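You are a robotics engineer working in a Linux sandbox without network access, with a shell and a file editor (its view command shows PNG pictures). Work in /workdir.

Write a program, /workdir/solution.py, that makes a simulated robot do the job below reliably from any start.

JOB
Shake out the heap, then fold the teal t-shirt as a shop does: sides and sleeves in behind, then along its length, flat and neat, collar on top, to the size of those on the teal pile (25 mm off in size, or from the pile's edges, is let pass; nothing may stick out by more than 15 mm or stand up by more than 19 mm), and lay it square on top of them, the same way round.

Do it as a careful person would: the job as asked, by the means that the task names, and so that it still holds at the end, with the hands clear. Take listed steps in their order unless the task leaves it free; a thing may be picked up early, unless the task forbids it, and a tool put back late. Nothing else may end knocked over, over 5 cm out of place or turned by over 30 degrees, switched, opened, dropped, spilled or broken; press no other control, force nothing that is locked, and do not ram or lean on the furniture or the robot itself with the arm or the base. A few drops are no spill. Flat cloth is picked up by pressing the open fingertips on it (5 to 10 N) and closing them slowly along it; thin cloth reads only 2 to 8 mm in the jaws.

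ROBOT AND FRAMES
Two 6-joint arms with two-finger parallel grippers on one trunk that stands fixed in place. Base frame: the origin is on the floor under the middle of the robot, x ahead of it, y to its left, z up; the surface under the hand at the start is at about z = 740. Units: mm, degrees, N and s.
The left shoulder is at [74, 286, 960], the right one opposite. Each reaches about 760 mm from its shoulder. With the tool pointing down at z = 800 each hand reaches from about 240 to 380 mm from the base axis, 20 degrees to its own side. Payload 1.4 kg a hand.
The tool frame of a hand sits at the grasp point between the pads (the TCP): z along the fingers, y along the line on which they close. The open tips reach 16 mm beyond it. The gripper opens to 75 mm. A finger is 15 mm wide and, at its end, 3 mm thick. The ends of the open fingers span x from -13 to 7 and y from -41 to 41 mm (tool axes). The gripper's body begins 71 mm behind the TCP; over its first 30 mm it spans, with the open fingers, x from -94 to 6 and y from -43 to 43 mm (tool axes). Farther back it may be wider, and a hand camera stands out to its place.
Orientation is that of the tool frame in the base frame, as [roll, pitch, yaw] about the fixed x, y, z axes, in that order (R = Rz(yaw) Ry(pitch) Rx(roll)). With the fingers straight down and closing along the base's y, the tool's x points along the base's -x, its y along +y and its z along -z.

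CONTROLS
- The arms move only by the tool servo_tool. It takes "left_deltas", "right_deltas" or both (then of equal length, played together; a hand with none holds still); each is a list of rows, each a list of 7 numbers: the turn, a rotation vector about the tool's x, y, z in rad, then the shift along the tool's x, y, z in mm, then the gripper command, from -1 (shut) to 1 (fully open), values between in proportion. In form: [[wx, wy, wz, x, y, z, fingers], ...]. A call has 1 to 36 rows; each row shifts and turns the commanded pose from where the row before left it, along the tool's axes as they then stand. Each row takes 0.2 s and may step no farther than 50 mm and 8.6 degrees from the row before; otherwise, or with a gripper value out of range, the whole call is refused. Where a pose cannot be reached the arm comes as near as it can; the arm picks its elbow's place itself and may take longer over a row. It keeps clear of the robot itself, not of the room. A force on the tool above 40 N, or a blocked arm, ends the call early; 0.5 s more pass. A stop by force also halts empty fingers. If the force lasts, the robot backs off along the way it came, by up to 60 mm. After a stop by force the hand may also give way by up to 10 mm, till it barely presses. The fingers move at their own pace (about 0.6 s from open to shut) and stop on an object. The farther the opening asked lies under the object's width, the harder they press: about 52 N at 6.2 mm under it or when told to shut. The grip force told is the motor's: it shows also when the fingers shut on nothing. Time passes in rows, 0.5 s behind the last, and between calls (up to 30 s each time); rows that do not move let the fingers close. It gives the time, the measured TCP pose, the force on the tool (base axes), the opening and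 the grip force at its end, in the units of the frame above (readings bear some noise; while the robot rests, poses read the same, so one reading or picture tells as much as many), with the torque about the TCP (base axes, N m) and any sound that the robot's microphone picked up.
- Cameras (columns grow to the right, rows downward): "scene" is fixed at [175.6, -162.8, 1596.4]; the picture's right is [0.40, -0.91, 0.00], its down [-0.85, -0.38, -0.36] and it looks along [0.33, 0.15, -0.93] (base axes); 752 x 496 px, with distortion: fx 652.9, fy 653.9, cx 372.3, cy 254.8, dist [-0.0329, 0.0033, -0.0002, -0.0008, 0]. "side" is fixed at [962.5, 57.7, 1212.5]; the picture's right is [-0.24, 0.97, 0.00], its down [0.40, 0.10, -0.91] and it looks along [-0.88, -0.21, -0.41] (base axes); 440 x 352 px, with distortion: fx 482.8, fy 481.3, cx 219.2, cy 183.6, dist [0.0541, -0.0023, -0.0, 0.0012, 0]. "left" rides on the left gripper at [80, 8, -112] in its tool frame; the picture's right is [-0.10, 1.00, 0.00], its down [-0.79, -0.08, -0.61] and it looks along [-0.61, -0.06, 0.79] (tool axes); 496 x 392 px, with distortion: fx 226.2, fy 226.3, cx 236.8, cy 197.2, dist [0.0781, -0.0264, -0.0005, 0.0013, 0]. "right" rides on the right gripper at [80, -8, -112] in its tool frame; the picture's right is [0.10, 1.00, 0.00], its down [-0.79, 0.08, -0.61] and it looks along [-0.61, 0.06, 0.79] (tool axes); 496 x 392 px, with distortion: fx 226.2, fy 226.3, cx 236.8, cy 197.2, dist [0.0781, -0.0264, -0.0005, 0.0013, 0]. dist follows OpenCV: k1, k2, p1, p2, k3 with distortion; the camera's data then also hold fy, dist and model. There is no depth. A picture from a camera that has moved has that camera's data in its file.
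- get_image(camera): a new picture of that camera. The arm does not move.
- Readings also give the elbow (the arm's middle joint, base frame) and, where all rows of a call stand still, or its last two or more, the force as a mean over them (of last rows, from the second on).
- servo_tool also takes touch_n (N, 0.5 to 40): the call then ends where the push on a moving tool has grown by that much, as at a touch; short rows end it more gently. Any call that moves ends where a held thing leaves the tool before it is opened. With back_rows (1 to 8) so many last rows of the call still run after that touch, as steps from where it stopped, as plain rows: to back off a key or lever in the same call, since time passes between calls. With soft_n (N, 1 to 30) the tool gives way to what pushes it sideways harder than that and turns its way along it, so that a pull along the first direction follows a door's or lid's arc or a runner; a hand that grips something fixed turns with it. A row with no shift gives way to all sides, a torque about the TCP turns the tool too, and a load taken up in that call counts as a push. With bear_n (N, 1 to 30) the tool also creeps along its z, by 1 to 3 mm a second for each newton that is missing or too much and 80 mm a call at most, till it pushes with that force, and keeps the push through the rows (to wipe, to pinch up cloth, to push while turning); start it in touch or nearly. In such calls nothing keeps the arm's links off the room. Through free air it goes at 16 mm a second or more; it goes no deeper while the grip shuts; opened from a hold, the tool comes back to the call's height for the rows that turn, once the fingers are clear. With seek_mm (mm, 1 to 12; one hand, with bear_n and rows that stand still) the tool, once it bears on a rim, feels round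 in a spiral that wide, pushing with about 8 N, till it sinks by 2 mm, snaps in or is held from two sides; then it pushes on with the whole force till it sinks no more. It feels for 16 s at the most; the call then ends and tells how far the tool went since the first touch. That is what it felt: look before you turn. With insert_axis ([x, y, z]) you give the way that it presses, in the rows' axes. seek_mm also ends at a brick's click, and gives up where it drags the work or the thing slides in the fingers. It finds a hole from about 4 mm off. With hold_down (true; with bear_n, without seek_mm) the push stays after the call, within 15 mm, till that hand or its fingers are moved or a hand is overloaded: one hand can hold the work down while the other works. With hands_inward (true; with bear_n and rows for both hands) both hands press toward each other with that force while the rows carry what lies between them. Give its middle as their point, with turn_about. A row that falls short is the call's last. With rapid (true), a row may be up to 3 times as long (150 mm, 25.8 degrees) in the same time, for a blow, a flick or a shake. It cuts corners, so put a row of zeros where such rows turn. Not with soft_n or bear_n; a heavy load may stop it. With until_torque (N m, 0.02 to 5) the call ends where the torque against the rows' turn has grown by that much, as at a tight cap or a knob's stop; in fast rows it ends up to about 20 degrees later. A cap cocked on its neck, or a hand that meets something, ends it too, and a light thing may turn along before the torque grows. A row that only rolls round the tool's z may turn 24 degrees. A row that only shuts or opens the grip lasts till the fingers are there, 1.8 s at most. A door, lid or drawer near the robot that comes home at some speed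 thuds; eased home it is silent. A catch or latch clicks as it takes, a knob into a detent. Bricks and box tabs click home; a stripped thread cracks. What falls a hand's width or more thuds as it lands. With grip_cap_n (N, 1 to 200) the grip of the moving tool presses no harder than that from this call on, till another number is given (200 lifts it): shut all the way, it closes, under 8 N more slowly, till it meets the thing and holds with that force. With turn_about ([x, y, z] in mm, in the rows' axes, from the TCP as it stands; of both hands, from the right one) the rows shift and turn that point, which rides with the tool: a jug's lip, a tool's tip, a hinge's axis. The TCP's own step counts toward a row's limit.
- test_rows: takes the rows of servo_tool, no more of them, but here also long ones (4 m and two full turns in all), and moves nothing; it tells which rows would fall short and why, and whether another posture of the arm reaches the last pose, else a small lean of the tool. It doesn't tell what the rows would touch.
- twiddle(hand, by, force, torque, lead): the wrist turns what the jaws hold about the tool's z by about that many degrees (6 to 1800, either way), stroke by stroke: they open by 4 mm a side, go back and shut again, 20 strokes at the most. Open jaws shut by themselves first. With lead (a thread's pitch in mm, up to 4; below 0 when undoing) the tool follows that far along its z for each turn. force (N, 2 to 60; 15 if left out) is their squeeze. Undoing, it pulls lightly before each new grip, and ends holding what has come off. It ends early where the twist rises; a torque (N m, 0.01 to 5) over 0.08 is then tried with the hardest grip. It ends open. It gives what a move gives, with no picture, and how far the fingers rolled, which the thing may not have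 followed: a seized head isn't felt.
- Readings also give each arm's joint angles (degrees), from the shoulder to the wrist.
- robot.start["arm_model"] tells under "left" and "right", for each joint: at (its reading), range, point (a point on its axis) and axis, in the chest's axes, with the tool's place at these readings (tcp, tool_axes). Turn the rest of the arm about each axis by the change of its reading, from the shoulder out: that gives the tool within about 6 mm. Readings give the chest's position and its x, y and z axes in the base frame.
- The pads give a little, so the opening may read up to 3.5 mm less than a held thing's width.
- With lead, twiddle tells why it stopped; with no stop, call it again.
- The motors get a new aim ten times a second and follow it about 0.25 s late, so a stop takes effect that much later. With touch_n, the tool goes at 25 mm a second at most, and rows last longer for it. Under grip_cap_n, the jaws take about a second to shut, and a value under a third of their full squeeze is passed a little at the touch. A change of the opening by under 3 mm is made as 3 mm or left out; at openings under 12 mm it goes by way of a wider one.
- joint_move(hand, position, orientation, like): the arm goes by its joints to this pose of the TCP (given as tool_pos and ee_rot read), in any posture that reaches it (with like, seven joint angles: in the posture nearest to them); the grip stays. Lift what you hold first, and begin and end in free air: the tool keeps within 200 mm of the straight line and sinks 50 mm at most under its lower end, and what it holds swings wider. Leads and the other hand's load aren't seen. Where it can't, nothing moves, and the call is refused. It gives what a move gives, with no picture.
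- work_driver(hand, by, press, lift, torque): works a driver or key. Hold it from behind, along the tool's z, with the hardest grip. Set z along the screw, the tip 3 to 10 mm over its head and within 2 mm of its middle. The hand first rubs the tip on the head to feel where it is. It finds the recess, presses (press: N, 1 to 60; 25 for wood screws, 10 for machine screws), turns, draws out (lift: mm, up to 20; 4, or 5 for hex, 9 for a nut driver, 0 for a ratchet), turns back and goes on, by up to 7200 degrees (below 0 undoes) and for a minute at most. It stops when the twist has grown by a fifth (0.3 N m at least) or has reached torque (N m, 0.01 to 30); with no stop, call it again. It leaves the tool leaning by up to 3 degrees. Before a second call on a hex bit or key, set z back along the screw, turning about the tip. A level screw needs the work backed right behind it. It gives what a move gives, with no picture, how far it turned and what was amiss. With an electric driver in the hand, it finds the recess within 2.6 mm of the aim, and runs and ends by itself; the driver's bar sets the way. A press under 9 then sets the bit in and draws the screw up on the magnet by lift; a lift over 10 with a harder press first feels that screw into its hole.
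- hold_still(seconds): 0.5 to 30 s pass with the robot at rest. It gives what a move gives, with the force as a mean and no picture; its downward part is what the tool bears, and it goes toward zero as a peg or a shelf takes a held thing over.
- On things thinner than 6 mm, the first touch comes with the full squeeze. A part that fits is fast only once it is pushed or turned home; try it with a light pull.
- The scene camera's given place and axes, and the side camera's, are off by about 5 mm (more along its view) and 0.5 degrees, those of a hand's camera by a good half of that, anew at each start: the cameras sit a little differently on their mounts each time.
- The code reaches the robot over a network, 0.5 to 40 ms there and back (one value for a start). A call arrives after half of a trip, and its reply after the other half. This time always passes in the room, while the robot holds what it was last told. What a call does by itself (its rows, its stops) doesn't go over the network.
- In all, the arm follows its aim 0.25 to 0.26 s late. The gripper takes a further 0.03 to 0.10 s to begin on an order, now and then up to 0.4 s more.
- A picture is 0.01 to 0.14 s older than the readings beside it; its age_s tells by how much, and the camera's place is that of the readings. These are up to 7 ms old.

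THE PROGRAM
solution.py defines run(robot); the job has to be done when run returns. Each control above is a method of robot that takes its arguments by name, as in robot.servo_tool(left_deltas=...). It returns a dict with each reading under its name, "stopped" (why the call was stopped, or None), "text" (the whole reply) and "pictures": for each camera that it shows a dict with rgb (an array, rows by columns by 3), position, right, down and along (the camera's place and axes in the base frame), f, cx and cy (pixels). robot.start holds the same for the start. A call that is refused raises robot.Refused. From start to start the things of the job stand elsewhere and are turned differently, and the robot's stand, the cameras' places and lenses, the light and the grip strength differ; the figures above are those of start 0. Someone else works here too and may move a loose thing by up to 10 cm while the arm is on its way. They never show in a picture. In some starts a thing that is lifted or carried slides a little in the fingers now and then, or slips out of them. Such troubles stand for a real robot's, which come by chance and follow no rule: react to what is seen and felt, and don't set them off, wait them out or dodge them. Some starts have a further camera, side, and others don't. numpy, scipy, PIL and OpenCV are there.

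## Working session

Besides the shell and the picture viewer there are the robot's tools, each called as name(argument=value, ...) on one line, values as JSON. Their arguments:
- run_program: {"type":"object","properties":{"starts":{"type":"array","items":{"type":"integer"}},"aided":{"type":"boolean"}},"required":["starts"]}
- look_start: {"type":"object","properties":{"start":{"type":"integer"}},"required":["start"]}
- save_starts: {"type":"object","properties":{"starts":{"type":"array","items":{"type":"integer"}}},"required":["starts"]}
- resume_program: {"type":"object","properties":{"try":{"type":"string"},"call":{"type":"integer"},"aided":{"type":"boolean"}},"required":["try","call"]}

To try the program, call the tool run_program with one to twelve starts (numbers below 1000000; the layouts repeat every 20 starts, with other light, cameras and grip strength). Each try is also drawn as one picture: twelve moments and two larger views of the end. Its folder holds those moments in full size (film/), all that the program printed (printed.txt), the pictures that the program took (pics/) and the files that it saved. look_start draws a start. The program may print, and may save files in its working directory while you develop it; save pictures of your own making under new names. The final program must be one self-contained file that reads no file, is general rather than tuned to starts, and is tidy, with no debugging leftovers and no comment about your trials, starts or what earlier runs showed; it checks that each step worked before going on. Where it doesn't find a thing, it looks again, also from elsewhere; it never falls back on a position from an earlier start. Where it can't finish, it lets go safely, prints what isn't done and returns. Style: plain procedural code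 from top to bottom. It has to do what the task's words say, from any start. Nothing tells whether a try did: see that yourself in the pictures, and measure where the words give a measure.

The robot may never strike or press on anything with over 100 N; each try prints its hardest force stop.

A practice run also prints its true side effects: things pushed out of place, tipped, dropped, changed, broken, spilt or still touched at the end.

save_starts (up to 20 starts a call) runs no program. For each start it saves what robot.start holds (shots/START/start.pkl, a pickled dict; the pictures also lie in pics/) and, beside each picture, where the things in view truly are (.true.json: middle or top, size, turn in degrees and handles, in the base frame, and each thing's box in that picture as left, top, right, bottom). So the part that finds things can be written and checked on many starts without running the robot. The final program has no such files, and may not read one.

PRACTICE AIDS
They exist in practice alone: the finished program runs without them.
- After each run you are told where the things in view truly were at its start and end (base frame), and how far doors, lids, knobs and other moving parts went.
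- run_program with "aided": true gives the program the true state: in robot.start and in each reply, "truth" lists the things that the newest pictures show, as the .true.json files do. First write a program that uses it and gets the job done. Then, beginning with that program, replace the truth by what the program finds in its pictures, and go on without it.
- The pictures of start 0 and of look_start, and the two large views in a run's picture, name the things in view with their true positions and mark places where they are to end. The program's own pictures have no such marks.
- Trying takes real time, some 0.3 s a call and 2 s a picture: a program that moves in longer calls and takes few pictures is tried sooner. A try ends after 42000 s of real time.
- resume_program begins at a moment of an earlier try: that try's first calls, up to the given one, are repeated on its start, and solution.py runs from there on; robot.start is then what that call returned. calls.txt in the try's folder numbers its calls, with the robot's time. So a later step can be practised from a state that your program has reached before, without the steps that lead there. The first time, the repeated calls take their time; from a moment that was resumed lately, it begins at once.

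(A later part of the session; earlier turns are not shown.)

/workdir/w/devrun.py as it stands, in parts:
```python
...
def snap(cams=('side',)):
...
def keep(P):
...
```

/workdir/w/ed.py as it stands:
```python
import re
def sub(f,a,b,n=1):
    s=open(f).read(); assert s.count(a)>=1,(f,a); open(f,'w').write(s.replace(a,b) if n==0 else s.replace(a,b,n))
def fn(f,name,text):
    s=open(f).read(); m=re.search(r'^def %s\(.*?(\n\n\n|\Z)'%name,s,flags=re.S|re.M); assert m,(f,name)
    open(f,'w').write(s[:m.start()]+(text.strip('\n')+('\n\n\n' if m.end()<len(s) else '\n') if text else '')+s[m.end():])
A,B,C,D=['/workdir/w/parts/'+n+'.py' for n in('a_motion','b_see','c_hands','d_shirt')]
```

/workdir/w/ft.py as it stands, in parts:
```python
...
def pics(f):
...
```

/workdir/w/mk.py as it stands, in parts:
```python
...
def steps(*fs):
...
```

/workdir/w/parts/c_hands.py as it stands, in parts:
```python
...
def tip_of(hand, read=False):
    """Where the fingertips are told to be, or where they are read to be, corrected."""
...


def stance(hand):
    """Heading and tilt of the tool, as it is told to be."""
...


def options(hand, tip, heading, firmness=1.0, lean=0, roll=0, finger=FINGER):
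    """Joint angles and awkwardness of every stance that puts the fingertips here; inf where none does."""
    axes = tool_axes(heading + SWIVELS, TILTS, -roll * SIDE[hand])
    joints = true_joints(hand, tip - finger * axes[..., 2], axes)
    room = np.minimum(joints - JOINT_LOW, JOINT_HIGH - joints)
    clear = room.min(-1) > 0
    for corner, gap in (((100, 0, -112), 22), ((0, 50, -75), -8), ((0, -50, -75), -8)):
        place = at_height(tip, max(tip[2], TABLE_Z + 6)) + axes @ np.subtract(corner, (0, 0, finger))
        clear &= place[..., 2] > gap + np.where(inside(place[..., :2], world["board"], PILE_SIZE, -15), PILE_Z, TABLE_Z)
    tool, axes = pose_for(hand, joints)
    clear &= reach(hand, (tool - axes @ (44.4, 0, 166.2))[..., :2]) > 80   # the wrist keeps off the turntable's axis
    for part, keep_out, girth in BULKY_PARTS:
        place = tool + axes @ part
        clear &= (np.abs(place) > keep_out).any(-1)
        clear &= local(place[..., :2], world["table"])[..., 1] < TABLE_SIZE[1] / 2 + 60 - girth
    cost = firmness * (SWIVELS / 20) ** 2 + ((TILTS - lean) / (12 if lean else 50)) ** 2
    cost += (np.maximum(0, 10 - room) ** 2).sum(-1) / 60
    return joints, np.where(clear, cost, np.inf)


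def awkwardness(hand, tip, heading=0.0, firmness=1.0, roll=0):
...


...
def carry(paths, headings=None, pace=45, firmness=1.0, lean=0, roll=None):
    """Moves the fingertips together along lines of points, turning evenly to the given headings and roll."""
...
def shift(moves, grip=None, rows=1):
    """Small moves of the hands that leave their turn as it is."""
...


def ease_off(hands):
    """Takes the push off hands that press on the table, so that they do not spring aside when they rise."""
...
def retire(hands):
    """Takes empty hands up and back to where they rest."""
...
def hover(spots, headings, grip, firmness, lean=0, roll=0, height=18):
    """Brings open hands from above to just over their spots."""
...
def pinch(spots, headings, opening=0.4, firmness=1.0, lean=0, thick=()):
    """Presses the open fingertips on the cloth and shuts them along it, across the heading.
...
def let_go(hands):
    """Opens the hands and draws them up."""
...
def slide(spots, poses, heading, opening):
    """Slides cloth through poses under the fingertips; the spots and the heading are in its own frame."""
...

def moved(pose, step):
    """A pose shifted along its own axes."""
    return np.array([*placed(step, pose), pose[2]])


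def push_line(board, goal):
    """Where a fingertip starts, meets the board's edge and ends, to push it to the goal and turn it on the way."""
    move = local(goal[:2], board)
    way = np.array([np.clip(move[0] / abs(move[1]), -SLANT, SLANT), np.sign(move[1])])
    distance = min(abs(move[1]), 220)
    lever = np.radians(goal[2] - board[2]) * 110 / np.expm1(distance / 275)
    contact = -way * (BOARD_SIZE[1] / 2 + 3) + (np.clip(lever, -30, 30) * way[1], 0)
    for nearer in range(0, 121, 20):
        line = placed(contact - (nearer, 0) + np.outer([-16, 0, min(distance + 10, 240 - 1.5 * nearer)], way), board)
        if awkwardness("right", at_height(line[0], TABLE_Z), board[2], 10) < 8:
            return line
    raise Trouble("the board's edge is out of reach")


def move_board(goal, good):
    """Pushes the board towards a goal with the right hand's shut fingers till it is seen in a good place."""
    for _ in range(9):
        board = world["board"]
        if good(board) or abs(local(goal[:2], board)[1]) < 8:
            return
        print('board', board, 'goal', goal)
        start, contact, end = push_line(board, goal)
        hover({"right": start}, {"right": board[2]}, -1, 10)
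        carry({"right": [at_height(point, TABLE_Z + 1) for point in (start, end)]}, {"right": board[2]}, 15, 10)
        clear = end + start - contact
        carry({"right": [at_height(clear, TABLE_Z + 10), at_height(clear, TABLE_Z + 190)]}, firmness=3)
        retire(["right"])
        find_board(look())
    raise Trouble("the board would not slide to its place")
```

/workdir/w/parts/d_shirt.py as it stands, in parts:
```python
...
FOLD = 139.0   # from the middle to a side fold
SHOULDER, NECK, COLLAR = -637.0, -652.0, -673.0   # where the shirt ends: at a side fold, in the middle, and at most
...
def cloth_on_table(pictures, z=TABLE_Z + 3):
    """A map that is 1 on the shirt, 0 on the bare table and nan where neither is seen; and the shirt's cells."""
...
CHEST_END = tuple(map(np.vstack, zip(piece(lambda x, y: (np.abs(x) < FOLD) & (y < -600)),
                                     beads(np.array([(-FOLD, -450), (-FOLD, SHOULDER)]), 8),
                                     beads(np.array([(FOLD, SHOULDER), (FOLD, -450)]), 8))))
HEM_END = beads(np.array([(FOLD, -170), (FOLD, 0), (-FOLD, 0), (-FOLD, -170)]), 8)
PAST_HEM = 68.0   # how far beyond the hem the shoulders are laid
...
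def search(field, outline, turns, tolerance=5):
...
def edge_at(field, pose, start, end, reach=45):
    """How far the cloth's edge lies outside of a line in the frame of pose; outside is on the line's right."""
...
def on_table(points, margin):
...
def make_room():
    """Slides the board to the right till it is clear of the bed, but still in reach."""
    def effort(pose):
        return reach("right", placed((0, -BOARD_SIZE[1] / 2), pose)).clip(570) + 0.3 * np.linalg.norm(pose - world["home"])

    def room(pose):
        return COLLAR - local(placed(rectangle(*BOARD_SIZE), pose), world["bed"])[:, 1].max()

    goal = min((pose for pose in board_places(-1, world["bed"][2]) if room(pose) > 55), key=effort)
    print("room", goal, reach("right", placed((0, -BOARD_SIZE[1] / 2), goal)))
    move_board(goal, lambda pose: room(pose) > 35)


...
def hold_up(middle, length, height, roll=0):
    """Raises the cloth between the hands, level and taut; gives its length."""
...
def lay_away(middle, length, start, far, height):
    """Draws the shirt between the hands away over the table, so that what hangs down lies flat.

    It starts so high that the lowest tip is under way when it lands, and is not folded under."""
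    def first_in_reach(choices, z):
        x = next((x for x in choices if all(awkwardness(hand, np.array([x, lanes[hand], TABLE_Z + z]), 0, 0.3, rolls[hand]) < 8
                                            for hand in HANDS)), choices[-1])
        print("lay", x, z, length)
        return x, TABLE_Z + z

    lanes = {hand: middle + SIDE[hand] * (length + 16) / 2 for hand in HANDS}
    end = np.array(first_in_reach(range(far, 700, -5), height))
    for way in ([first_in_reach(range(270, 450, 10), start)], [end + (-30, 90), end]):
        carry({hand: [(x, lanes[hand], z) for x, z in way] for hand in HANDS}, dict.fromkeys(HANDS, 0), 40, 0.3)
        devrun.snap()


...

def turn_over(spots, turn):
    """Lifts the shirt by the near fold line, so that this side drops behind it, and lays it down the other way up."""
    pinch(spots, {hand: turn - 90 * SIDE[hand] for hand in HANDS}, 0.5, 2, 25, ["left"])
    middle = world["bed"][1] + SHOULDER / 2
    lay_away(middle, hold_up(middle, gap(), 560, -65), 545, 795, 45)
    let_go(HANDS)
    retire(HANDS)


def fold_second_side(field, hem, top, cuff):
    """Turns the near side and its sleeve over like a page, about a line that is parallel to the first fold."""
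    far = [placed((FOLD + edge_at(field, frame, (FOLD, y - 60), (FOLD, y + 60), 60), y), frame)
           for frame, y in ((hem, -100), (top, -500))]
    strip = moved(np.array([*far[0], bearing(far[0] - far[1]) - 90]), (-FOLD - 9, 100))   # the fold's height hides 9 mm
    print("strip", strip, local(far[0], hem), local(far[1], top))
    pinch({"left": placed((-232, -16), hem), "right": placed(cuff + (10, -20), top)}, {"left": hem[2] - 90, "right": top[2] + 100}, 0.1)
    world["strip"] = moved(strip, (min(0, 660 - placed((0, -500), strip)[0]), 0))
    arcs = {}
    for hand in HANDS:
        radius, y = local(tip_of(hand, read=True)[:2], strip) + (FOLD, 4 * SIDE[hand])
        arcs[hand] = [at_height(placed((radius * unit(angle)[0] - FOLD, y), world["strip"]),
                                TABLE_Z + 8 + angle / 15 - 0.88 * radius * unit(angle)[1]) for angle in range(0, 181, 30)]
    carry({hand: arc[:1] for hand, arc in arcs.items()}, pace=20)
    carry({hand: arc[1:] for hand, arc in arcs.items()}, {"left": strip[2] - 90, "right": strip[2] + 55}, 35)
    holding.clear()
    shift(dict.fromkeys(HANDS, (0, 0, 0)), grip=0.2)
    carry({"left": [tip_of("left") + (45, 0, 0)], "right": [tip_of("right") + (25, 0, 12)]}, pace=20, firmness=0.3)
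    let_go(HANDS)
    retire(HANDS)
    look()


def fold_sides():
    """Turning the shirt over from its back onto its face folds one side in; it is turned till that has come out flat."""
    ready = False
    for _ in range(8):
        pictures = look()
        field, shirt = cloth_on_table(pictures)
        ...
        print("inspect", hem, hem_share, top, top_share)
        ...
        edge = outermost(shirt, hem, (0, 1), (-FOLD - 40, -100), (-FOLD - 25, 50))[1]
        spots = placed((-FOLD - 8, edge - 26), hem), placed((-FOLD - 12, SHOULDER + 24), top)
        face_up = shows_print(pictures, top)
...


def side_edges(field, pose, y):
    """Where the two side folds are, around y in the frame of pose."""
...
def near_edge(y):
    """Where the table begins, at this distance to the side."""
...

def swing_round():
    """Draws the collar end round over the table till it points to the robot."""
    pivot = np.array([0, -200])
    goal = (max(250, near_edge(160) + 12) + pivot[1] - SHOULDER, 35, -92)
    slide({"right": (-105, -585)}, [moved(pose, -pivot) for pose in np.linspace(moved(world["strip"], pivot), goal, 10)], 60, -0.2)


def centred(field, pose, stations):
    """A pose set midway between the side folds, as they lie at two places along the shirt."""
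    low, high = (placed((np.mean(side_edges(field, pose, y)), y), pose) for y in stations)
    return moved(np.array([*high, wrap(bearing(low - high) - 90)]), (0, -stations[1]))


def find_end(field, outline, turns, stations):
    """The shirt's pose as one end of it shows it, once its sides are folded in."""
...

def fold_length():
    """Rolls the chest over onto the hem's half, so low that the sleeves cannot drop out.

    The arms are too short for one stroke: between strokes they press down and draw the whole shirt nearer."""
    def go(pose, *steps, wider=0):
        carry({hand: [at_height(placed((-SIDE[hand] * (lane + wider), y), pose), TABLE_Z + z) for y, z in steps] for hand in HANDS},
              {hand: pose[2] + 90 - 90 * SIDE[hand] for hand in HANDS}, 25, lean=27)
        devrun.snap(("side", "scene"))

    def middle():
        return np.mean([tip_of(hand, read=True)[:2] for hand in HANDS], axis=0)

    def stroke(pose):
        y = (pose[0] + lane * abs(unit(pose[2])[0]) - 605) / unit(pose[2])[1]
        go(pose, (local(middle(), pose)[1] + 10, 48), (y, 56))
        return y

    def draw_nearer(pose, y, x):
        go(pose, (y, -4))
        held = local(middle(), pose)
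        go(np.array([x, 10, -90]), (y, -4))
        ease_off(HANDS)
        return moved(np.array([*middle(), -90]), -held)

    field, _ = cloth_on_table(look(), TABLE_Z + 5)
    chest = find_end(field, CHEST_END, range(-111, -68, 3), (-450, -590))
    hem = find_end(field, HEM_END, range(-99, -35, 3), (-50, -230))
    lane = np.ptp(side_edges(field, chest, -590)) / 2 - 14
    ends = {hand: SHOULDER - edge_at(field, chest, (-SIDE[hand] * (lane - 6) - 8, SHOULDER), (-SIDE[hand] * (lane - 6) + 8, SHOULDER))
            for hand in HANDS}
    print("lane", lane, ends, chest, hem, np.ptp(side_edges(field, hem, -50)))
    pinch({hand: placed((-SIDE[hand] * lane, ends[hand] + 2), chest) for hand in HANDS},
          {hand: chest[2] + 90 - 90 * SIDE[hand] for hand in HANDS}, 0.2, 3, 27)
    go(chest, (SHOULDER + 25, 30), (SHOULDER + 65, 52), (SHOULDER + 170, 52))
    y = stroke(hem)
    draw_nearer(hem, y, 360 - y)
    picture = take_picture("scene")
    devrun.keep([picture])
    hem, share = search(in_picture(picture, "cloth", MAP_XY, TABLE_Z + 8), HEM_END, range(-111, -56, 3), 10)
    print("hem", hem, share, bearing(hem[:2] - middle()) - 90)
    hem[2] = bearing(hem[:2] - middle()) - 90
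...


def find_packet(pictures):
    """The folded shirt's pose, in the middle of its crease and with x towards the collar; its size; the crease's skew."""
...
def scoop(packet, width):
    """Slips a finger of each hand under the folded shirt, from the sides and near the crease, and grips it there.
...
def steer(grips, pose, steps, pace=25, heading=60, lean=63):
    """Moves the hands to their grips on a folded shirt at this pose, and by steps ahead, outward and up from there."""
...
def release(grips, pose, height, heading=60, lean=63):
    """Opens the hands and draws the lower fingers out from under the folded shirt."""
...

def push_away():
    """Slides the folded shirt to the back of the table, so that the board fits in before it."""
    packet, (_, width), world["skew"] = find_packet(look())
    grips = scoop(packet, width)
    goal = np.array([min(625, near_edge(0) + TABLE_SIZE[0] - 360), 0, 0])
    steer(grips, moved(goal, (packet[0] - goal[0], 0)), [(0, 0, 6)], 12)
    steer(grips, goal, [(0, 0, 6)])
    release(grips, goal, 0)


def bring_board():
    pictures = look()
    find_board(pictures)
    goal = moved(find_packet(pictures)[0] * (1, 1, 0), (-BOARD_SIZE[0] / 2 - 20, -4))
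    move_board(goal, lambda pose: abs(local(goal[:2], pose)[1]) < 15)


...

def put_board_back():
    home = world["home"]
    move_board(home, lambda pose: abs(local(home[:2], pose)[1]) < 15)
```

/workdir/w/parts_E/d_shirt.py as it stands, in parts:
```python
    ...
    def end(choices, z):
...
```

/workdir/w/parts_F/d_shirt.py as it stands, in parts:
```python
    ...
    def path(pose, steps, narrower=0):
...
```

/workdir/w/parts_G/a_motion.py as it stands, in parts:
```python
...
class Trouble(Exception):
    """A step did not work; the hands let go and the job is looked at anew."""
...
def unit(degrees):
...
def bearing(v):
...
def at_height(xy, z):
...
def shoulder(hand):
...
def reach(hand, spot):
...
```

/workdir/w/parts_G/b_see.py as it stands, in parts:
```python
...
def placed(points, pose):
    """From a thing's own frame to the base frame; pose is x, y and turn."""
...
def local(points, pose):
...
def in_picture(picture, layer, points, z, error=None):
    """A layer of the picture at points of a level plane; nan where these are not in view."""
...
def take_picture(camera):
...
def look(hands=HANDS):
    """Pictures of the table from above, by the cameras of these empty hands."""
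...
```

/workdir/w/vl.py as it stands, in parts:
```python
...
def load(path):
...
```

```bash
cd /workdir; cat > /tmp/q.py <<'EOF'
import sys,re; sys.path.insert(0,'/workdir/w')
from vl import *
for f in sorted(glob.glob('/workdir/runs/0[3-6]*/log.txt')):
    L=open(f).read().split('\n'); d=os.path.dirname(f)
    for i,l in enumerate(L):
        if not l.startswith('board ['): continue
        a,g=[np.array(x.split(),float) for x in re.findall(r'\[([^\]]*)\]',l)]
        calls=[m for m in L[i+1:i+8] if m.startswith('#')][:3]
        try:
            n=[int(c.split()[0][1:]) for c in calls]; tips=[]
            for k in n[1:]:
                S=pickle.load(open(f'{d}/st/{k}.pkl','rb')); world.update(S['world']); errors.update(S['errors']); aim.update(S['aim']); readings.update(S['readings']); tips.append(tip_of('right')[:2])
            S=pickle.load(open(f'{d}/st/{n[2]+1}.pkl','rb')); readings.update(S['readings']); real=tip_of('right',True)[:2]
            b=next(m for m in L[i+1:] if m.startswith('board [') or m.startswith('    board')); b=np.array(re.findall(r'\[([^\]]*)\]',b)[0 if b[0]=='b' else 1].split(),float)
        except Exception as e: continue
        s,e=local(np.array(tips),a); way=(e-s)/abs((e-s)[1]); lever=(s[0]+way[0]*abs(s[1]))*way[1]
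        print(d[14:],a,'goal',local(g[:2],a),round(g[2]-a[2]),'slant %.2f lever %.0f len %.0f'%(way[0],lever,abs((e-s)[1])-16),'-> ',local(b[:2],a),round(b[2]-a[2],1),'contact',s[0].round(),local(real,b),'lag',local(real,a)-e,calls[2].split()[-2])
EOF
python3 /tmp/q.py
```

```text
059_start25 [ 369.4 -599.2   -0.7] goal [ 44.9 488.7] 17 slant 0.09 lever 27 len 230 ->  [  6.9 203.2] 6.1 contact 10.0 [  12.7 -163.4] lag [  4. -24.] F2,-5,3
059_start25 [ 378.8 -396.1    5.4] goal [ 68.1 279.8] 11 slant 0.24 lever 17 len 230 ->  [ 42.3 206.6] 3.7 contact -27.0 [ -21.5 -162.3] lag [ -2.  -22.7] F2,-3,4
059_start25 [ 401.5 -186.4    9.1] goal [30.5 71.4] 7 slant 0.43 lever 30 len 81 ->  [23.9 65. ] 1.4 contact -47.0 [ -40.2 -161.5] lag [ -7.1 -14.8] F-2,-2,2
064_start25 [ 369.2 -599.7   -0.8] goal [  8.1 549.3] 13 slant 0.01 lever 20 len 230 ->  [ -2.5 211.2] 4.1 contact 17.0 [  17.1 -162.5] lag [  5.5 -15.7] F3,-4,0
064_start25 [ 369.6 -388.5    3.3] goal [ 34.8 336.5] 8 slant 0.10 lever 13 len 230 ->  [ 18.7 214. ] 2.9 contact -5.0 [  -5.4 -161.3] lag [  1.4 -13.5] F0,-3,2
064_start25 [ 376.  -173.8    6.2] goal [ 22.3 121.5] 6 slant 0.18 lever 19 len 132 ->  [ 18.7 115.8] 1.1 contact -14.0 [  -6.5 -159.1] lag [  1.9 -11. ] F-3,-4,3
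064_start25 [382.3 -57.    7.3] goal [-102.3 -484.2] -19 slant -0.21 lever -30 len 230 ->  [ -48.8 -214.7] -1.8 contact 68.0 [ 68.5 162.8] lag [ 9.  11.8] F4,3,-0
064_start25 [ 361.2 -276.2    5.5] goal [ -45. -271.] -17 slant -0.17 lever -27 len 230 ->  [ -60.4 -208.6] -10.9 contact 57.0 [ 54.6 164.9] lag [8.4 9.1] F3,2,-1
064_start25 [ 321.1 -489.6   -5.4] goal [ 26.9 -58.4] -6 slant 0.46 lever -30 len 68 ->  [ 21.2 -59.1] -2.0 contact -53.0 [-47.4 162.9] lag [-6.3  9.7] F-2,3,2
065_start32 [ 546.3 -382.5   13.3] goal [ -74.4 -199.9] -13 slant -0.37 lever -24 len 210 ->  [-104.7 -174.5] -13.6 contact 91.0 [ 83.3 162.8] lag [ 7.7 10.1] F-1,3,-0
066_start40 [ 361.  -516.7  -13.8] goal [  -0.1 -130. ] 14 slant -0.00 lever 30 len 140 ->  [   8.2 -124.4] 4.4 contact -30.0 [-27.1 161.4] lag [-1.2 10.4] F-2,4,1
066_start53 [ 574.6 -344.8   16.7] goal [-109. -220.] -17 slant -0.50 lever -26 len 230 ->  [-117.3 -203. ] -7.9 contact 115.0 [ 99.3 160.7] lag [9.8 8.6] F5,2,2
066_start53 [ 520.6 -572.9    8.8] goal [ 10.5 -15.7] -9 slant 0.55 lever -30 len 26 ->  [  4.1 -10. ] -0.2 contact -69.0 [-57.8 161.7] lag [-6.9 13.6] F-5,2,0
067_start46 [ 431.7 -492.5    3.5] goal [ -54.5 -110. ] -4 slant -0.50 lever -14 len 120 ->  [-50.9 -97. ] -1.6 contact 103.0 [ 99.5 161.9] lag [17.8 18. ] F3,4,3
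067_start58 [ 511.1 -418.7   19.1] goal [ -84.1 -170.1] -19 slant -0.49 lever -30 len 180 ->  [ -82.5 -150.6] -3.6 contact 119.0 [104.4 153.8] lag [ 9.3 12.3] F-2,4,2
067_start58 [ 482.4 -588.    15.5] goal [ -0.3 -19.5] -16 slant -0.02 lever -30 len 29 ->  [ -0.9 -11.2] 0.2 contact 33.0 [ 34.3 157.7] lag [ 0.2 12.1] F-4,3,1
067_start58 [ 484.5 -599.    15.7] goal [ 0.6 -8.4] -16 slant 0.06 lever -30 len 18 ->  [-0.2 -0.2] 0.1 contact 19.0 [ 21. 158.] lag [-0.6 12.2] F-3,4,2
067_start58 [ 484.4 -599.2   15.8] goal [ 0.7 -8.2] -16 slant 0.08 lever -30 len 18 ->  [-0.2 -1.2] -0.2 contact 16.0 [ 19.1 157.9] lag [ 0.4 10.9] F-4,4,-0
```

```bash
cd /workdir; for r in 058 059 060; do sh w/ms.sh $r | cut -c1-150; done; python3 w/lk.py -s1 -b150,1050,-350,350 6 '58_25:>180' '59_25:>180' '60_25:>180' '64_25:191,222,265,304'; grep -n -A14 'def push_away' w/parts_D/d_shirt.py w/parts_E/d_shirt.py | cut -c1-200
```

```text
== /workdir/runs/058_start25
packet [288.3  61.8   7.9] (353.80107747706444, 277.0) [288.6 356.6]
packet [616.6 -25.9  16.9] (331.90714043003175, 259.0) [282. 336.]
Traceback (most recent call last):
  File "solution.py", line 10, in run
    steps(push_away, bring_board, stack); d.look(); snap(('side','scene')); mark('end')
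  File "solution.py", line 6, in steps
    for f in fs: f(); mark(f.__name__)
  File "/workdir/w/parts/d_shirt.py", line 392, in push_away
    slide({hand: (70, 90 * SIDE[hand]) for hand in HANDS}, np.linspace(packet, goal, 4), 0, 0.6)
  File "/workdir/w/parts/c_hands.py", line 179, in slide
    carry(pressed(poses[:1]), pace=15, firmness=3)
  File "/workdir/w/parts/c_hands.py", line 80, in carry
    routes[hand] = postures(hand, tips, turning, firmness, floor, lean, roll, first)
  File "/workdir/w/parts/c_hands.py", line 58, in postures
    raise Trouble(f"the {hand} hand cannot reach {np.round(tip)}")
a_motion.Trouble: the right hand cannot reach [710. -92. 746.]
== /workdir/runs/059_start25
packet [288.   62.3   7.6] (354.34204326091094, 277.5) [288.3 357.6]
   !! left hand out of reach, approached as far as the arm can: row 2 (row 2: the arm is stretched; short by 7.0 mm and 0.0 degrees)
packet [455.2 -22.5   2.6] (350.4702170453952, 265.0) [274.9 353.7]
MARK push_away 208 03:43:32
packet [626.4 -46.3  16.4] (337.0182957395016, 255.0) [280.8 342.5]
board [ 369.4 -599.2   -0.7] goal [ 420.3 -111.1   16.4]
board [ 378.8 -396.1    5.4] goal [ 420.3 -111.1   16.4]
board [ 401.5 -186.4    9.1] goal [ 420.3 -111.1   16.4]
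MARK bring_board 251 03:45:37
packet [634.7 -43.5  16.2] (329.18984882357756, 258.5) [281.4 344.5]
table {'left': 742.606552093547, 'right': 748.2747747696764} end [ 225.5 -149.9   11.5]
[(-43.75738737506242, 54.0), (51.24261262493758, 57.00000000000001)]
[(-43.75738737506242, 53.99999999999997), (56.24261262493758, 59.99999999999999)]
[(-48.49485515939301, 54.0), (71.50514484060699, 57.00000000000001)]
[(-83.49485515939298, 29.999999999999996), (81.50514484060699, 30.000000000000004)]
[(-68.49485515939301, 29.999999999999996), (71.50514484060702, 30.000000000000004)]
MARK stack 281 03:49:57
MARK end 290 03:50:10
== /workdir/runs/060_start25
packet [288.   61.8   7.7] (354.31844715668194, 276.5) [287.3 357.6]
Traceback (most recent call last):
  File "solution.py", line 10, in run
    steps(push_away, bring_board, stack); d.look(); snap(('side','scene')); mark('end'); steps(put_board_back)
  File "solution.py", line 6, in steps
    for f in fs: f(); mark(f.__name__)
  File "/workdir/w/parts/d_shirt.py", line 421, in push_away
    grips = scoop(packet, width)
  File "/workdir/w/parts/d_shirt.py", line 392, in scoop
    steer(grips, packet, [(0, 12, 15), (5, -44, 15)], pace=10)
  File "/workdir/w/parts/d_shirt.py", line 404, in steer
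    carry({hand: [at_height(placed(point[:2], pose), point[2]) for point in path] for hand, path in paths.items()},
  File "/workdir/w/parts/c_hands.py", line 81, in carry
    sweep(routes, 140)
  File "/workdir/w/parts/a_motion.py", line 175, in sweep
    play({hand: path + path[-1:] * rest for hand, path in poses.items()}, grip)
  File "/workdir/w/parts/a_motion.py", line 154, in play
    raise Trouble(reply["stopped"] or "an arm fell short of its aim")
a_motion.Trouble: stopped in row 6 (right hand): the force on the tool passed its limit at 40 N (the readings are from after the stop); the commanded 
```

View /workdir/w/o.png

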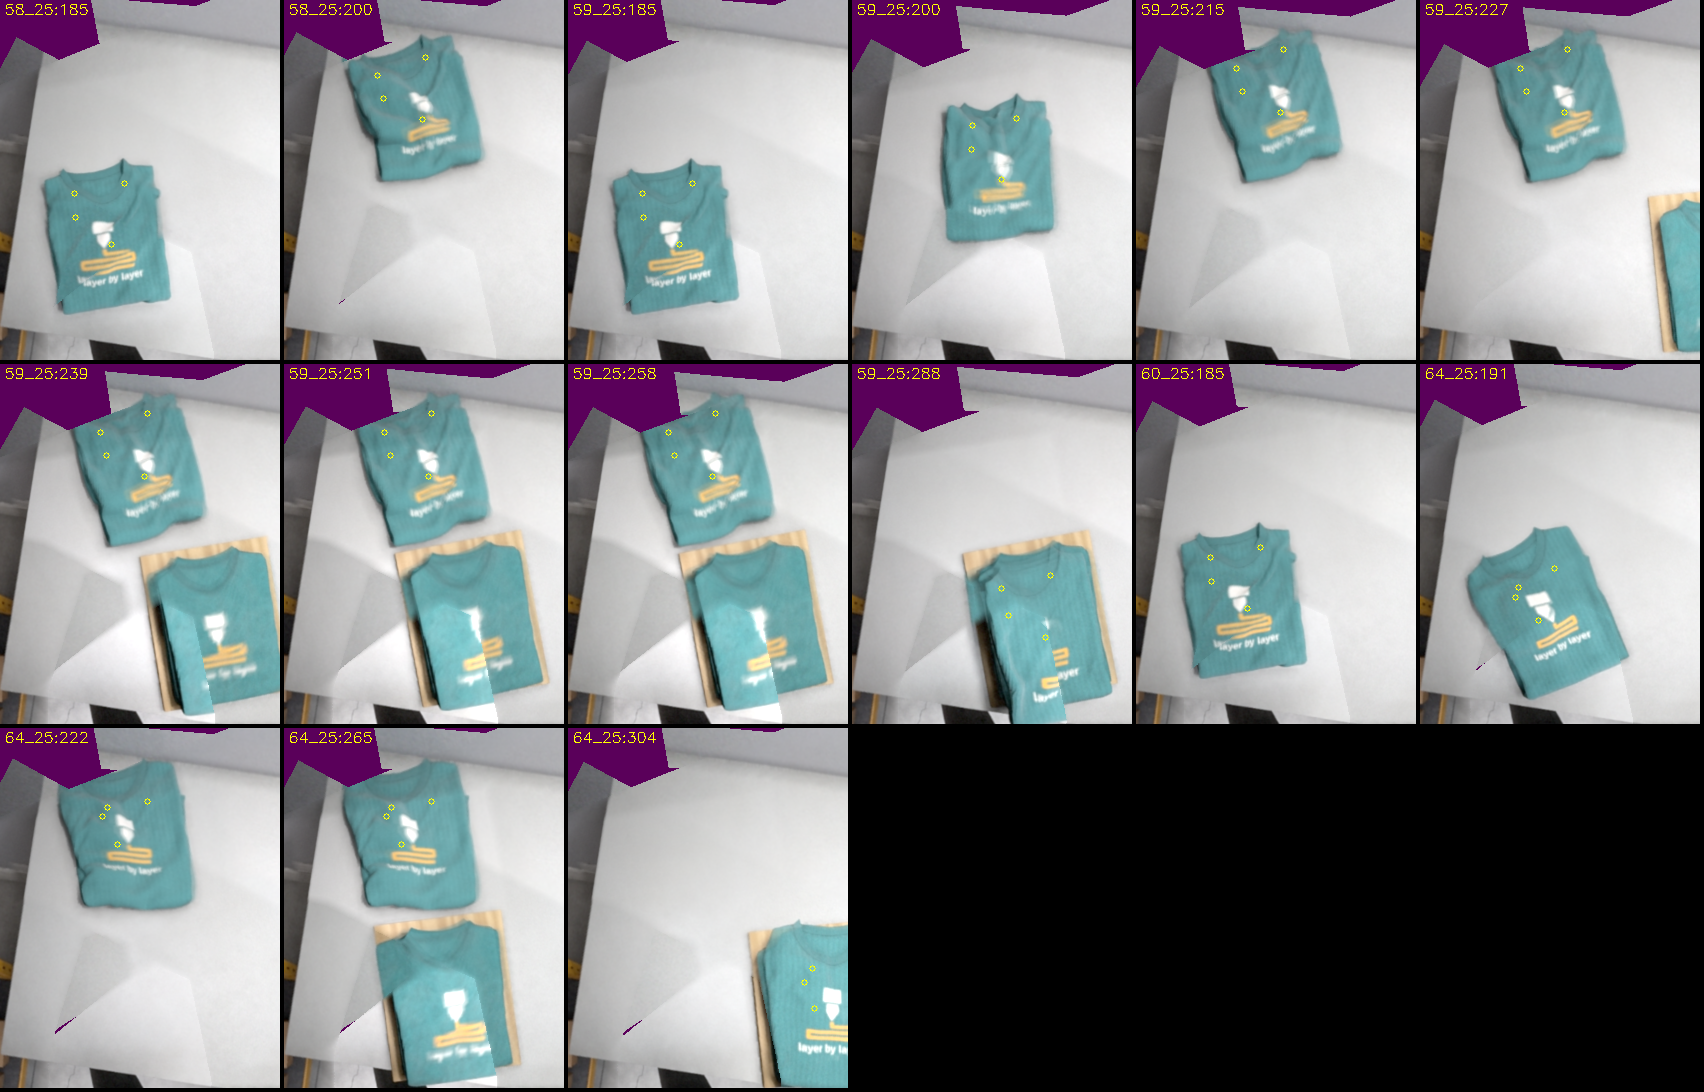

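```bash
cd /workdir; cat > /tmp/e.py <<'EOF'
import sys; sys.path.insert(0,'/workdir/w')
from ed import *
sub(C,'''    for part, keep_out, girth in BULKY_PARTS:
        place = tool + axes @ part
        clear &= (np.abs(place) > keep_out).any(-1)
        clear &= local(place[..., :2], world["table"])[..., 1] < TABLE_SIZE[1] / 2 + 60 - girth
''','''    elbow = shoulder(hand)[:2] + np.moveaxis((20 + 324 * unit(joints[..., 1])[1]) * unit(joints[..., 0]), 0, -1)
    clear &= clear_of_shelf(elbow, 50)
    for part, keep_out, girth in BULKY_PARTS:
        place = tool + axes @ part
        clear &= (np.abs(place) > keep_out).any(-1) & clear_of_shelf(place[..., :2], girth)
''')
sub(C,'''def options(hand''','''def clear_of_shelf(place, girth):
    """Furniture may stand a hand's width beyond the table's left end."""
    return local(place, world["table"])[..., 1] < TABLE_SIZE[1] / 2 + 60 - girth


def options(hand''')
fn(C,'awkwardness','''def awkwardness(hand, tip, heading=0.0, firmness=1.0, lean=0, roll=0):
    return options(hand, tip, heading, firmness, lean, roll)[1].min()
''')
sub(D,"0, 0.3, rolls[hand]) < 8","0, 0.3, roll=rolls[hand]) < 8")
fn(C,'let_go','''def let_go(hands, onward=0):
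    """Opens the hands and draws them up, and onward by as much of this as they can reach."""
    holding.difference_update(hands)
    shift({hand: (0, 0, 0) for hand in hands}, grip=0.0)
    paths = {}
    for hand in hands:
        for x in range(onward, -1, -5):
            tip = tip_of(hand) + (x, 0, 40)
            if awkwardness(hand, tip, stance(hand)[0], 0.3, roll=rolls[hand]) < 8:
                break
        paths[hand] = [tip, at_height(tip, max(tip[2] + 10, TABLE_Z + 200))]
    carry(paths, pace=30, firmness=0.3)
''')
fn(C,'slide','''def slide(hand, spot, poses, heading, opening):
    """Slides cloth through poses under the fingertips; the spot and the heading are in its own frame."""
    hover({hand: placed(spot, poses[0])}, {hand: poses[0][2] + heading}, opening, 3, height=35)
    carry({hand: [at_height(placed(spot, poses[0]), TABLE_Z - 7)]}, pace=15, firmness=3)
    spot = local(tip_of(hand, read=True)[:2], poses[0])
    carry({hand: [at_height(placed(spot, pose), TABLE_Z - 7) for pose in poses[1:]]}, {hand: poses[-1][2] + heading}, 32, 3)
    shift({hand: at_height(placed(spot, poses[-1]) - tip_of(hand, read=True)[:2], 0)})
    ease_off([hand])
    carry({hand: [tip_of(hand) + z * UP for z in (50, 180)]})
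    retire([hand])
''')
fn(C,'moved','''def moved(pose, step):
    """A pose shifted along its own axes."""
    return np.array([*placed(step, pose), pose[2]])


def pivoted(pose, pivot, turn):
    """A pose swung about one of its own points till it has this turn."""
    return moved(np.array([*placed(pivot, pose), turn]), np.negative(pivot))
''')
fn(C,'push_line','''def push_line(board, goal):
    """Where a fingertip starts, meets the board's long edge and ends, to push it to the goal and turn it on the way."""
    ahead, aside = local(goal[:2], board)
    if abs(aside) < 20 < abs(ahead):   # lengthwise it can only be moved in a zigzag
        ahead, aside = ahead / 2, np.copysign(ahead / 2 / SLANT, -200 - board[1])
    side, turn = np.sign(aside), np.clip(np.radians(goal[2] - board[2]) / abs(aside), -0.0014, 0.0014)
    way = np.array([np.clip(ahead / abs(aside) + side * turn * BOARD_SIZE[1] / 2, -SLANT, SLANT), side])
    contact = -way * (BOARD_SIZE[1] / 2 + 3) + (48000 * turn * side, 0)
    for nearer in range(0, 201, 20):
        line = placed(contact - (nearer, 0) + np.outer([-16, 0, min(abs(aside) + 16, 260 - nearer)], way), board)
        if awkwardness("right", at_height(line[0], TABLE_Z), board[2], 10) < 8:
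            return line
    raise Trouble("the board's edge is out of reach")
''')
sub(C,'''if good(board) or abs(local(goal[:2], board)[1]) < 8:''','''if good(board) or np.abs(local(goal[:2], board)).max() <= 20:''')
sub(C,'def move_board(goal, good):','def move_board(goal, good=lambda pose: False):')
sub(D,'''    move_board(goal, lambda pose: abs(local(goal[:2], pose)[1]) < 15)''','''    move_board(goal)''')
fn(D,'put_board_back','''def put_board_back():
    move_board(world["home"])
''')
sub(D,"room(pose) > 35","room(pose) > 28")
sub(D,"[end + (-30, 90), end]","[end + (-55, 90), end]")
fn(D,'turn_over','''def turn_over(spots, turn):
    """Lifts the shirt by the near fold line, so that this side drops behind it, and lays it down the other way up."""
    pinch(spots, {hand: turn - 90 * SIDE[hand] for hand in HANDS}, 0.35, 2, 25, ["left"])
    middle = world["bed"][1] + SHOULDER / 2
    lay_away(middle, hold_up(middle, gap(), 560, -65), 535, 795, 45)
    let_go(HANDS, 35)
    retire(HANDS)
''')
sub(D,"edge - 26), hem), placed((-FOLD - 12, SHOULDER + 24), top)","edge - 22), hem), placed((-FOLD - 12, SHOULDER + 22), top)")
sub(D,'''    world["strip"] = moved(strip, (min(0, 660 - placed((0, -500), strip)[0]), 0))
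''','''    world["strip"] = strip - (0, 0, np.degrees(max(0, placed((0, -500), strip)[0] - 660) / 500))
''')
fn(D,'swing_round','''def swing_round():
    """Swings the collar end towards the robot, as far as the table goes, so that both hands reach the shoulders."""
    poses = [world["strip"]]
    while len(poses) < 20:
        pose = pivoted(poses[-1], (0, -160), poses[-1][2] - 4)
        corner = placed((-FOLD, SHOULDER), pose)
        if corner[0] < 238 or not on_table(corner, 0):
            break
        poses.append(pose)
    print("swing", poses[-1])
    slide("right", (-105, -500), poses, 30, -0.2)
''')
fn(D,'fold_length','''def fold_length():
    """Rolls the chest over onto the hem's half, so low that the sleeves cannot drop out.

    The arms are too short for one stroke: between strokes they press down and draw the whole shirt nearer."""
    def tip(hand, pose, y, z):
        return at_height(placed((-SIDE[hand] * (lane + 10 * (z < 0)), y), pose), TABLE_Z + z)   # pressing hands close in

    def headings(pose):
        return {hand: pose[2] + 90 - 90 * SIDE[hand] for hand in HANDS}

    def go(*steps):
        carry({hand: [tip(hand, *step) for step in steps] for hand in HANDS}, headings(steps[-1][0]), 28, lean=27)
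        devrun.snap(("side", "scene"))

    def middle():
        return np.mean([tip_of(hand, read=True)[:2] for hand in HANDS], axis=0)

    def farthest(pose):
        for y in np.arange(-25, SHOULDER + 200, -10):
            if all(awkwardness(hand, tip(hand, pose, y, -4), headings(pose)[hand], lean=27) < 9 for hand in HANDS):
                break
        return y

    def draw(poses, y):
        go((poses[0], y, 0))
        held = local(middle(), poses[0])
        go(*[(pose, y, -4) for pose in poses[1:]])
        ease_off(HANDS)
        return moved(np.array([*middle(), poses[-1][2]]), -held)

    field, _ = cloth_on_table(look(), TABLE_Z + 5)
    chest = find_end(field, CHEST_END, range(-78, -23, 3), (-450, -590))
    hem = find_end(field, HEM_END, range(-66, -11, 3), (-50, -230))
    lane = np.ptp(side_edges(field, chest, -590)) / 2 - 14
    ends = {hand: SHOULDER - edge_at(field, chest, (-SIDE[hand] * (lane - 6) - 8, SHOULDER), (-SIDE[hand] * (lane - 6) + 8, SHOULDER))
            for hand in HANDS}
    print("lane", lane, ends, chest, hem, np.ptp(side_edges(field, hem, -50)))
    pinch({hand: tip(hand, chest, ends[hand] + 2, 0)[:2] for hand in HANDS}, headings(chest), 0.2, 3, 27)
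    y = farthest(hem)
    go((chest, SHOULDER + 25, 30), (chest, SHOULDER + 65, 52), (chest, SHOULDER + 130, 52), (hem, y, 54))
    pivot = (0, -110)
    drawn = moved(hem, (0, (placed(pivot, hem)[0] - pivot[1] + (SHOULDER + y) / 2 - 215) / unit(hem[2])[1]))
    hem = draw([hem] + [pivoted(drawn, pivot, turn) for turn in np.linspace(hem[2], -94, 7)], y)
    picture = take_picture("scene")
    devrun.keep([picture])
    print("stroke", y, drawn, hem)
    hem, share = search(in_picture(picture, "cloth", MAP_XY, TABLE_Z + 8), HEM_END, range(-111, -50, 3), 10)
    print("hem", hem, share, bearing(hem[:2] - middle()) - 90)
    hem[2] = bearing(hem[:2] - middle()) - 90
    y = farthest(hem)
    go((hem, local(middle(), hem)[1] + 10, 48), (hem, y, 56))
    hem = draw([hem, moved(hem, (0, y - PAST_HEM - 25))], y)
    print("stroke", y, hem)
    go((hem, y - 10, 70), (hem, PAST_HEM - 24, 120), (hem, PAST_HEM - 8, 70), (hem, PAST_HEM, 25))
    let_go(HANDS)
    retire(HANDS)
''')
fn(D,'push_away','''def push_away():
    """Slides the folded shirt to the back of the table, so that the board fits in before it."""
    packet, (_, width), world["skew"] = find_packet(look())
    if abs(packet[1]) > 15 or abs(packet[2]) > 4:
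        centre = placed((175, 0), packet)
        lever = np.clip(125 ** 2 * np.radians(packet[2]) * centre[1] / (centre[1] ** 2 + 100), -100, 100)
        slide("left", (175 + lever, 0), np.linspace(packet, (max(centre[0] - 175, 280), 0, 0), 3), 0, 1)
        packet, (_, width), _ = find_packet(look())
    grips = scoop(packet, width)
    goal = np.array([min(625, near_edge(0) + TABLE_SIZE[0] - 360), 0, 0])
    steer(grips, packet, [(0, 0, 6)], 12)
    steer(grips, goal, [(0, 0, 6)])
    release(grips, goal, 0)
''')
EOF
python3 /tmp/e.py; cat > /tmp/t2.py <<'EOF'
d.devrun.keep=lambda *a:0; d.devrun.snap=lambda *a:print('   ',*[(tip_of(h),np.array(stance(h))) for h in HANDS])
def synth(pose):
    poly=np.array([(-FOLD,0),(-FOLD,SHOULDER),(-93,-657),(-78,-673),(-50,-658),(50,-658),(78,-673),(93,-657),(FOLD,SHOULDER),(FOLD,0)])
    f=np.zeros(MAP_XY.shape[:2],np.float32); cv2.fillPoly(f,[((placed(poly,pose)-MAP_ORIGIN)/CELL)[:,::-1].round().astype(np.int32)],1); return cv2.GaussianBlur(f,(0,0),1)
seq=[pics("067_start46/look_101"),pics("064_start25/look_119"),None,None]
d.look=lambda *a:seq.pop(0)
lg=d.let_go
def let(*a): lg(*a); print('let go'); d.devrun.snap()
d.let_go=let
pi=d.pinch
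def pin(*a): pi(*a); print('pinch'); d.devrun.snap()
d.pinch=pin
fold_sides()
world['strip'][1]=world['bed'][1]
sl=d.slide
def sli(h,s,poses,*a): sl(h,s,poses,*a); world['x']=poses[-1]
d.slide=sli
swing_round()
d.cloth_on_table=lambda *a:(synth(world['x']),0)
d.take_picture=lambda c:0
d.in_picture=lambda *a:synth(np.array([715,world['bed'][1]-190,-78.]))
fold_length(); print(r.t)
EOF
python3 w/ft.py 067_start46/st/94 "$(cat /tmp/t2.py)" 2>&1 | tail -42; python3 w/ft.py 066_start40/st/92 "$(cat /tmp/t2.py)" 2>&1 | tail -42
```

```text
inspect [704.4 251.1   1.3] 1.0 [719.2 263.9  -0.8] 0.8
print 0.335423197492163
flat True cuff [-348.2 -482.5]
pinch
    (array([558.3, 222.3, 714.5]), array([-85.8,  27. ])) (array([ 560.1, -349.1,  718.9]), array([79.2, 27. ]))
lay 795 45 637.3282101929577
lay 290 535 637.3282101929577
    (array([ 290. ,  298.2, 1275. ]), array([ 0., 63.])) (array([ 290. , -355.2, 1275. ]), array([ 0., 60.]))
    (array([795. , 298.2, 785. ]), array([ 0., 54.])) (array([ 795. , -355.2,  785. ]), array([ 0., 57.]))
let go
    (array([830. , 298.2, 940. ]), array([-5., 72.])) (array([ 830. , -355.2,  940. ]), array([ 0., 78.]))
inspect [669.  242.    0.7] 0.6440677966101694 [624.2 253.3   4.6] 0.7555555555555555
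print 0.0
flat True cuff [-309.9 -486.8]
pinch
    (array([522.5, 219.5, 715.4]), array([-85.4,  24. ])) (array([ 523.1, -371.9,  719.1]), array([89.6, 21. ]))
lay 795 45 637.4530582381927
lay 290 535 637.4530582381927
    (array([ 290. ,  298.2, 1275. ]), array([ 0., 63.])) (array([ 290. , -355.2, 1275. ]), array([ 0., 60.]))
    (array([795. , 298.2, 785. ]), array([ 0., 54.])) (array([ 795. , -355.2,  785. ]), array([ 0., 57.]))
let go
    (array([830. , 298.2, 940. ]), array([-5., 72.])) (array([ 830. , -355.2,  940. ]), array([ 0., 78.]))
Traceback (most recent call last):
  File "/workdir/w/ft.py", line 13, in <module>
    if __name__=='__main__': setup(sys.argv[1]); exec(sys.argv[2])
                                                 ~~~~^^^^^^^^^^^^^
  File "<string>", line 13, in <module>
  File "/workdir/w/parts/d_shirt.py", line 281, in fold_sides
    field, shirt = cloth_on_table(pictures)
                   ~~~~~~~~~~~~~~^^^^^^^^^^
  File "/workdir/w/parts/d_shirt.py", line 22, in cloth_on_table
    field = chart(pictures, "cloth", z, past_pile=True)
  File "/workdir/w/parts/b_see.py", line 181, in chart
    for picture in pictures:
                   ^^^^^^^^
TypeError: 'NoneType' object is not iterable
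inspect [702.4 231.6   4.8] 0.6101694915254238 [736.6 272.2  -1.5] 0.8222222222222222
print 0.3401253918495298
flat True cuff [-360.1 -484.2]
pinch
    (array([558.3, 195.8, 720.3]), array([-86.5,  27. ])) (array([ 570.1, -338.7,  720.2]), array([78.5, 30. ]))
lay 795 45 637.0399425122614
lay 270 535 637.0399425122614
    (array([ 270.,  243., 1275.]), array([-5., 69.])) (array([ 270., -410., 1275.]), array([ 0., 69.]))
    (array([795., 243., 785.]), array([10., 69.])) (array([ 795., -410.,  785.]), array([ 0., 63.]))
let go
    (array([810., 243., 940.]), array([10., 81.])) (array([ 830., -410.,  940.]), array([ 5., 84.]))
inspect [864.9 279.    1.4] 0.6101694915254238 [659.4 263.4   2.6] 0.9111111111111111
Traceback (most recent call last):
  File "/workdir/w/ft.py", line 13, in <module>
    if __name__=='__main__': setup(sys.argv[1]); exec(sys.argv[2])
                                                 ~~~~^^^^^^^^^^^^^
  File "<string>", line 13, in <module>
  File "/workdir/w/parts/d_shirt.py", line 286, in fold_sides
    raise Trouble("the shirt does not lie flat")
a_motion.Trouble: the shirt does not lie flat
```

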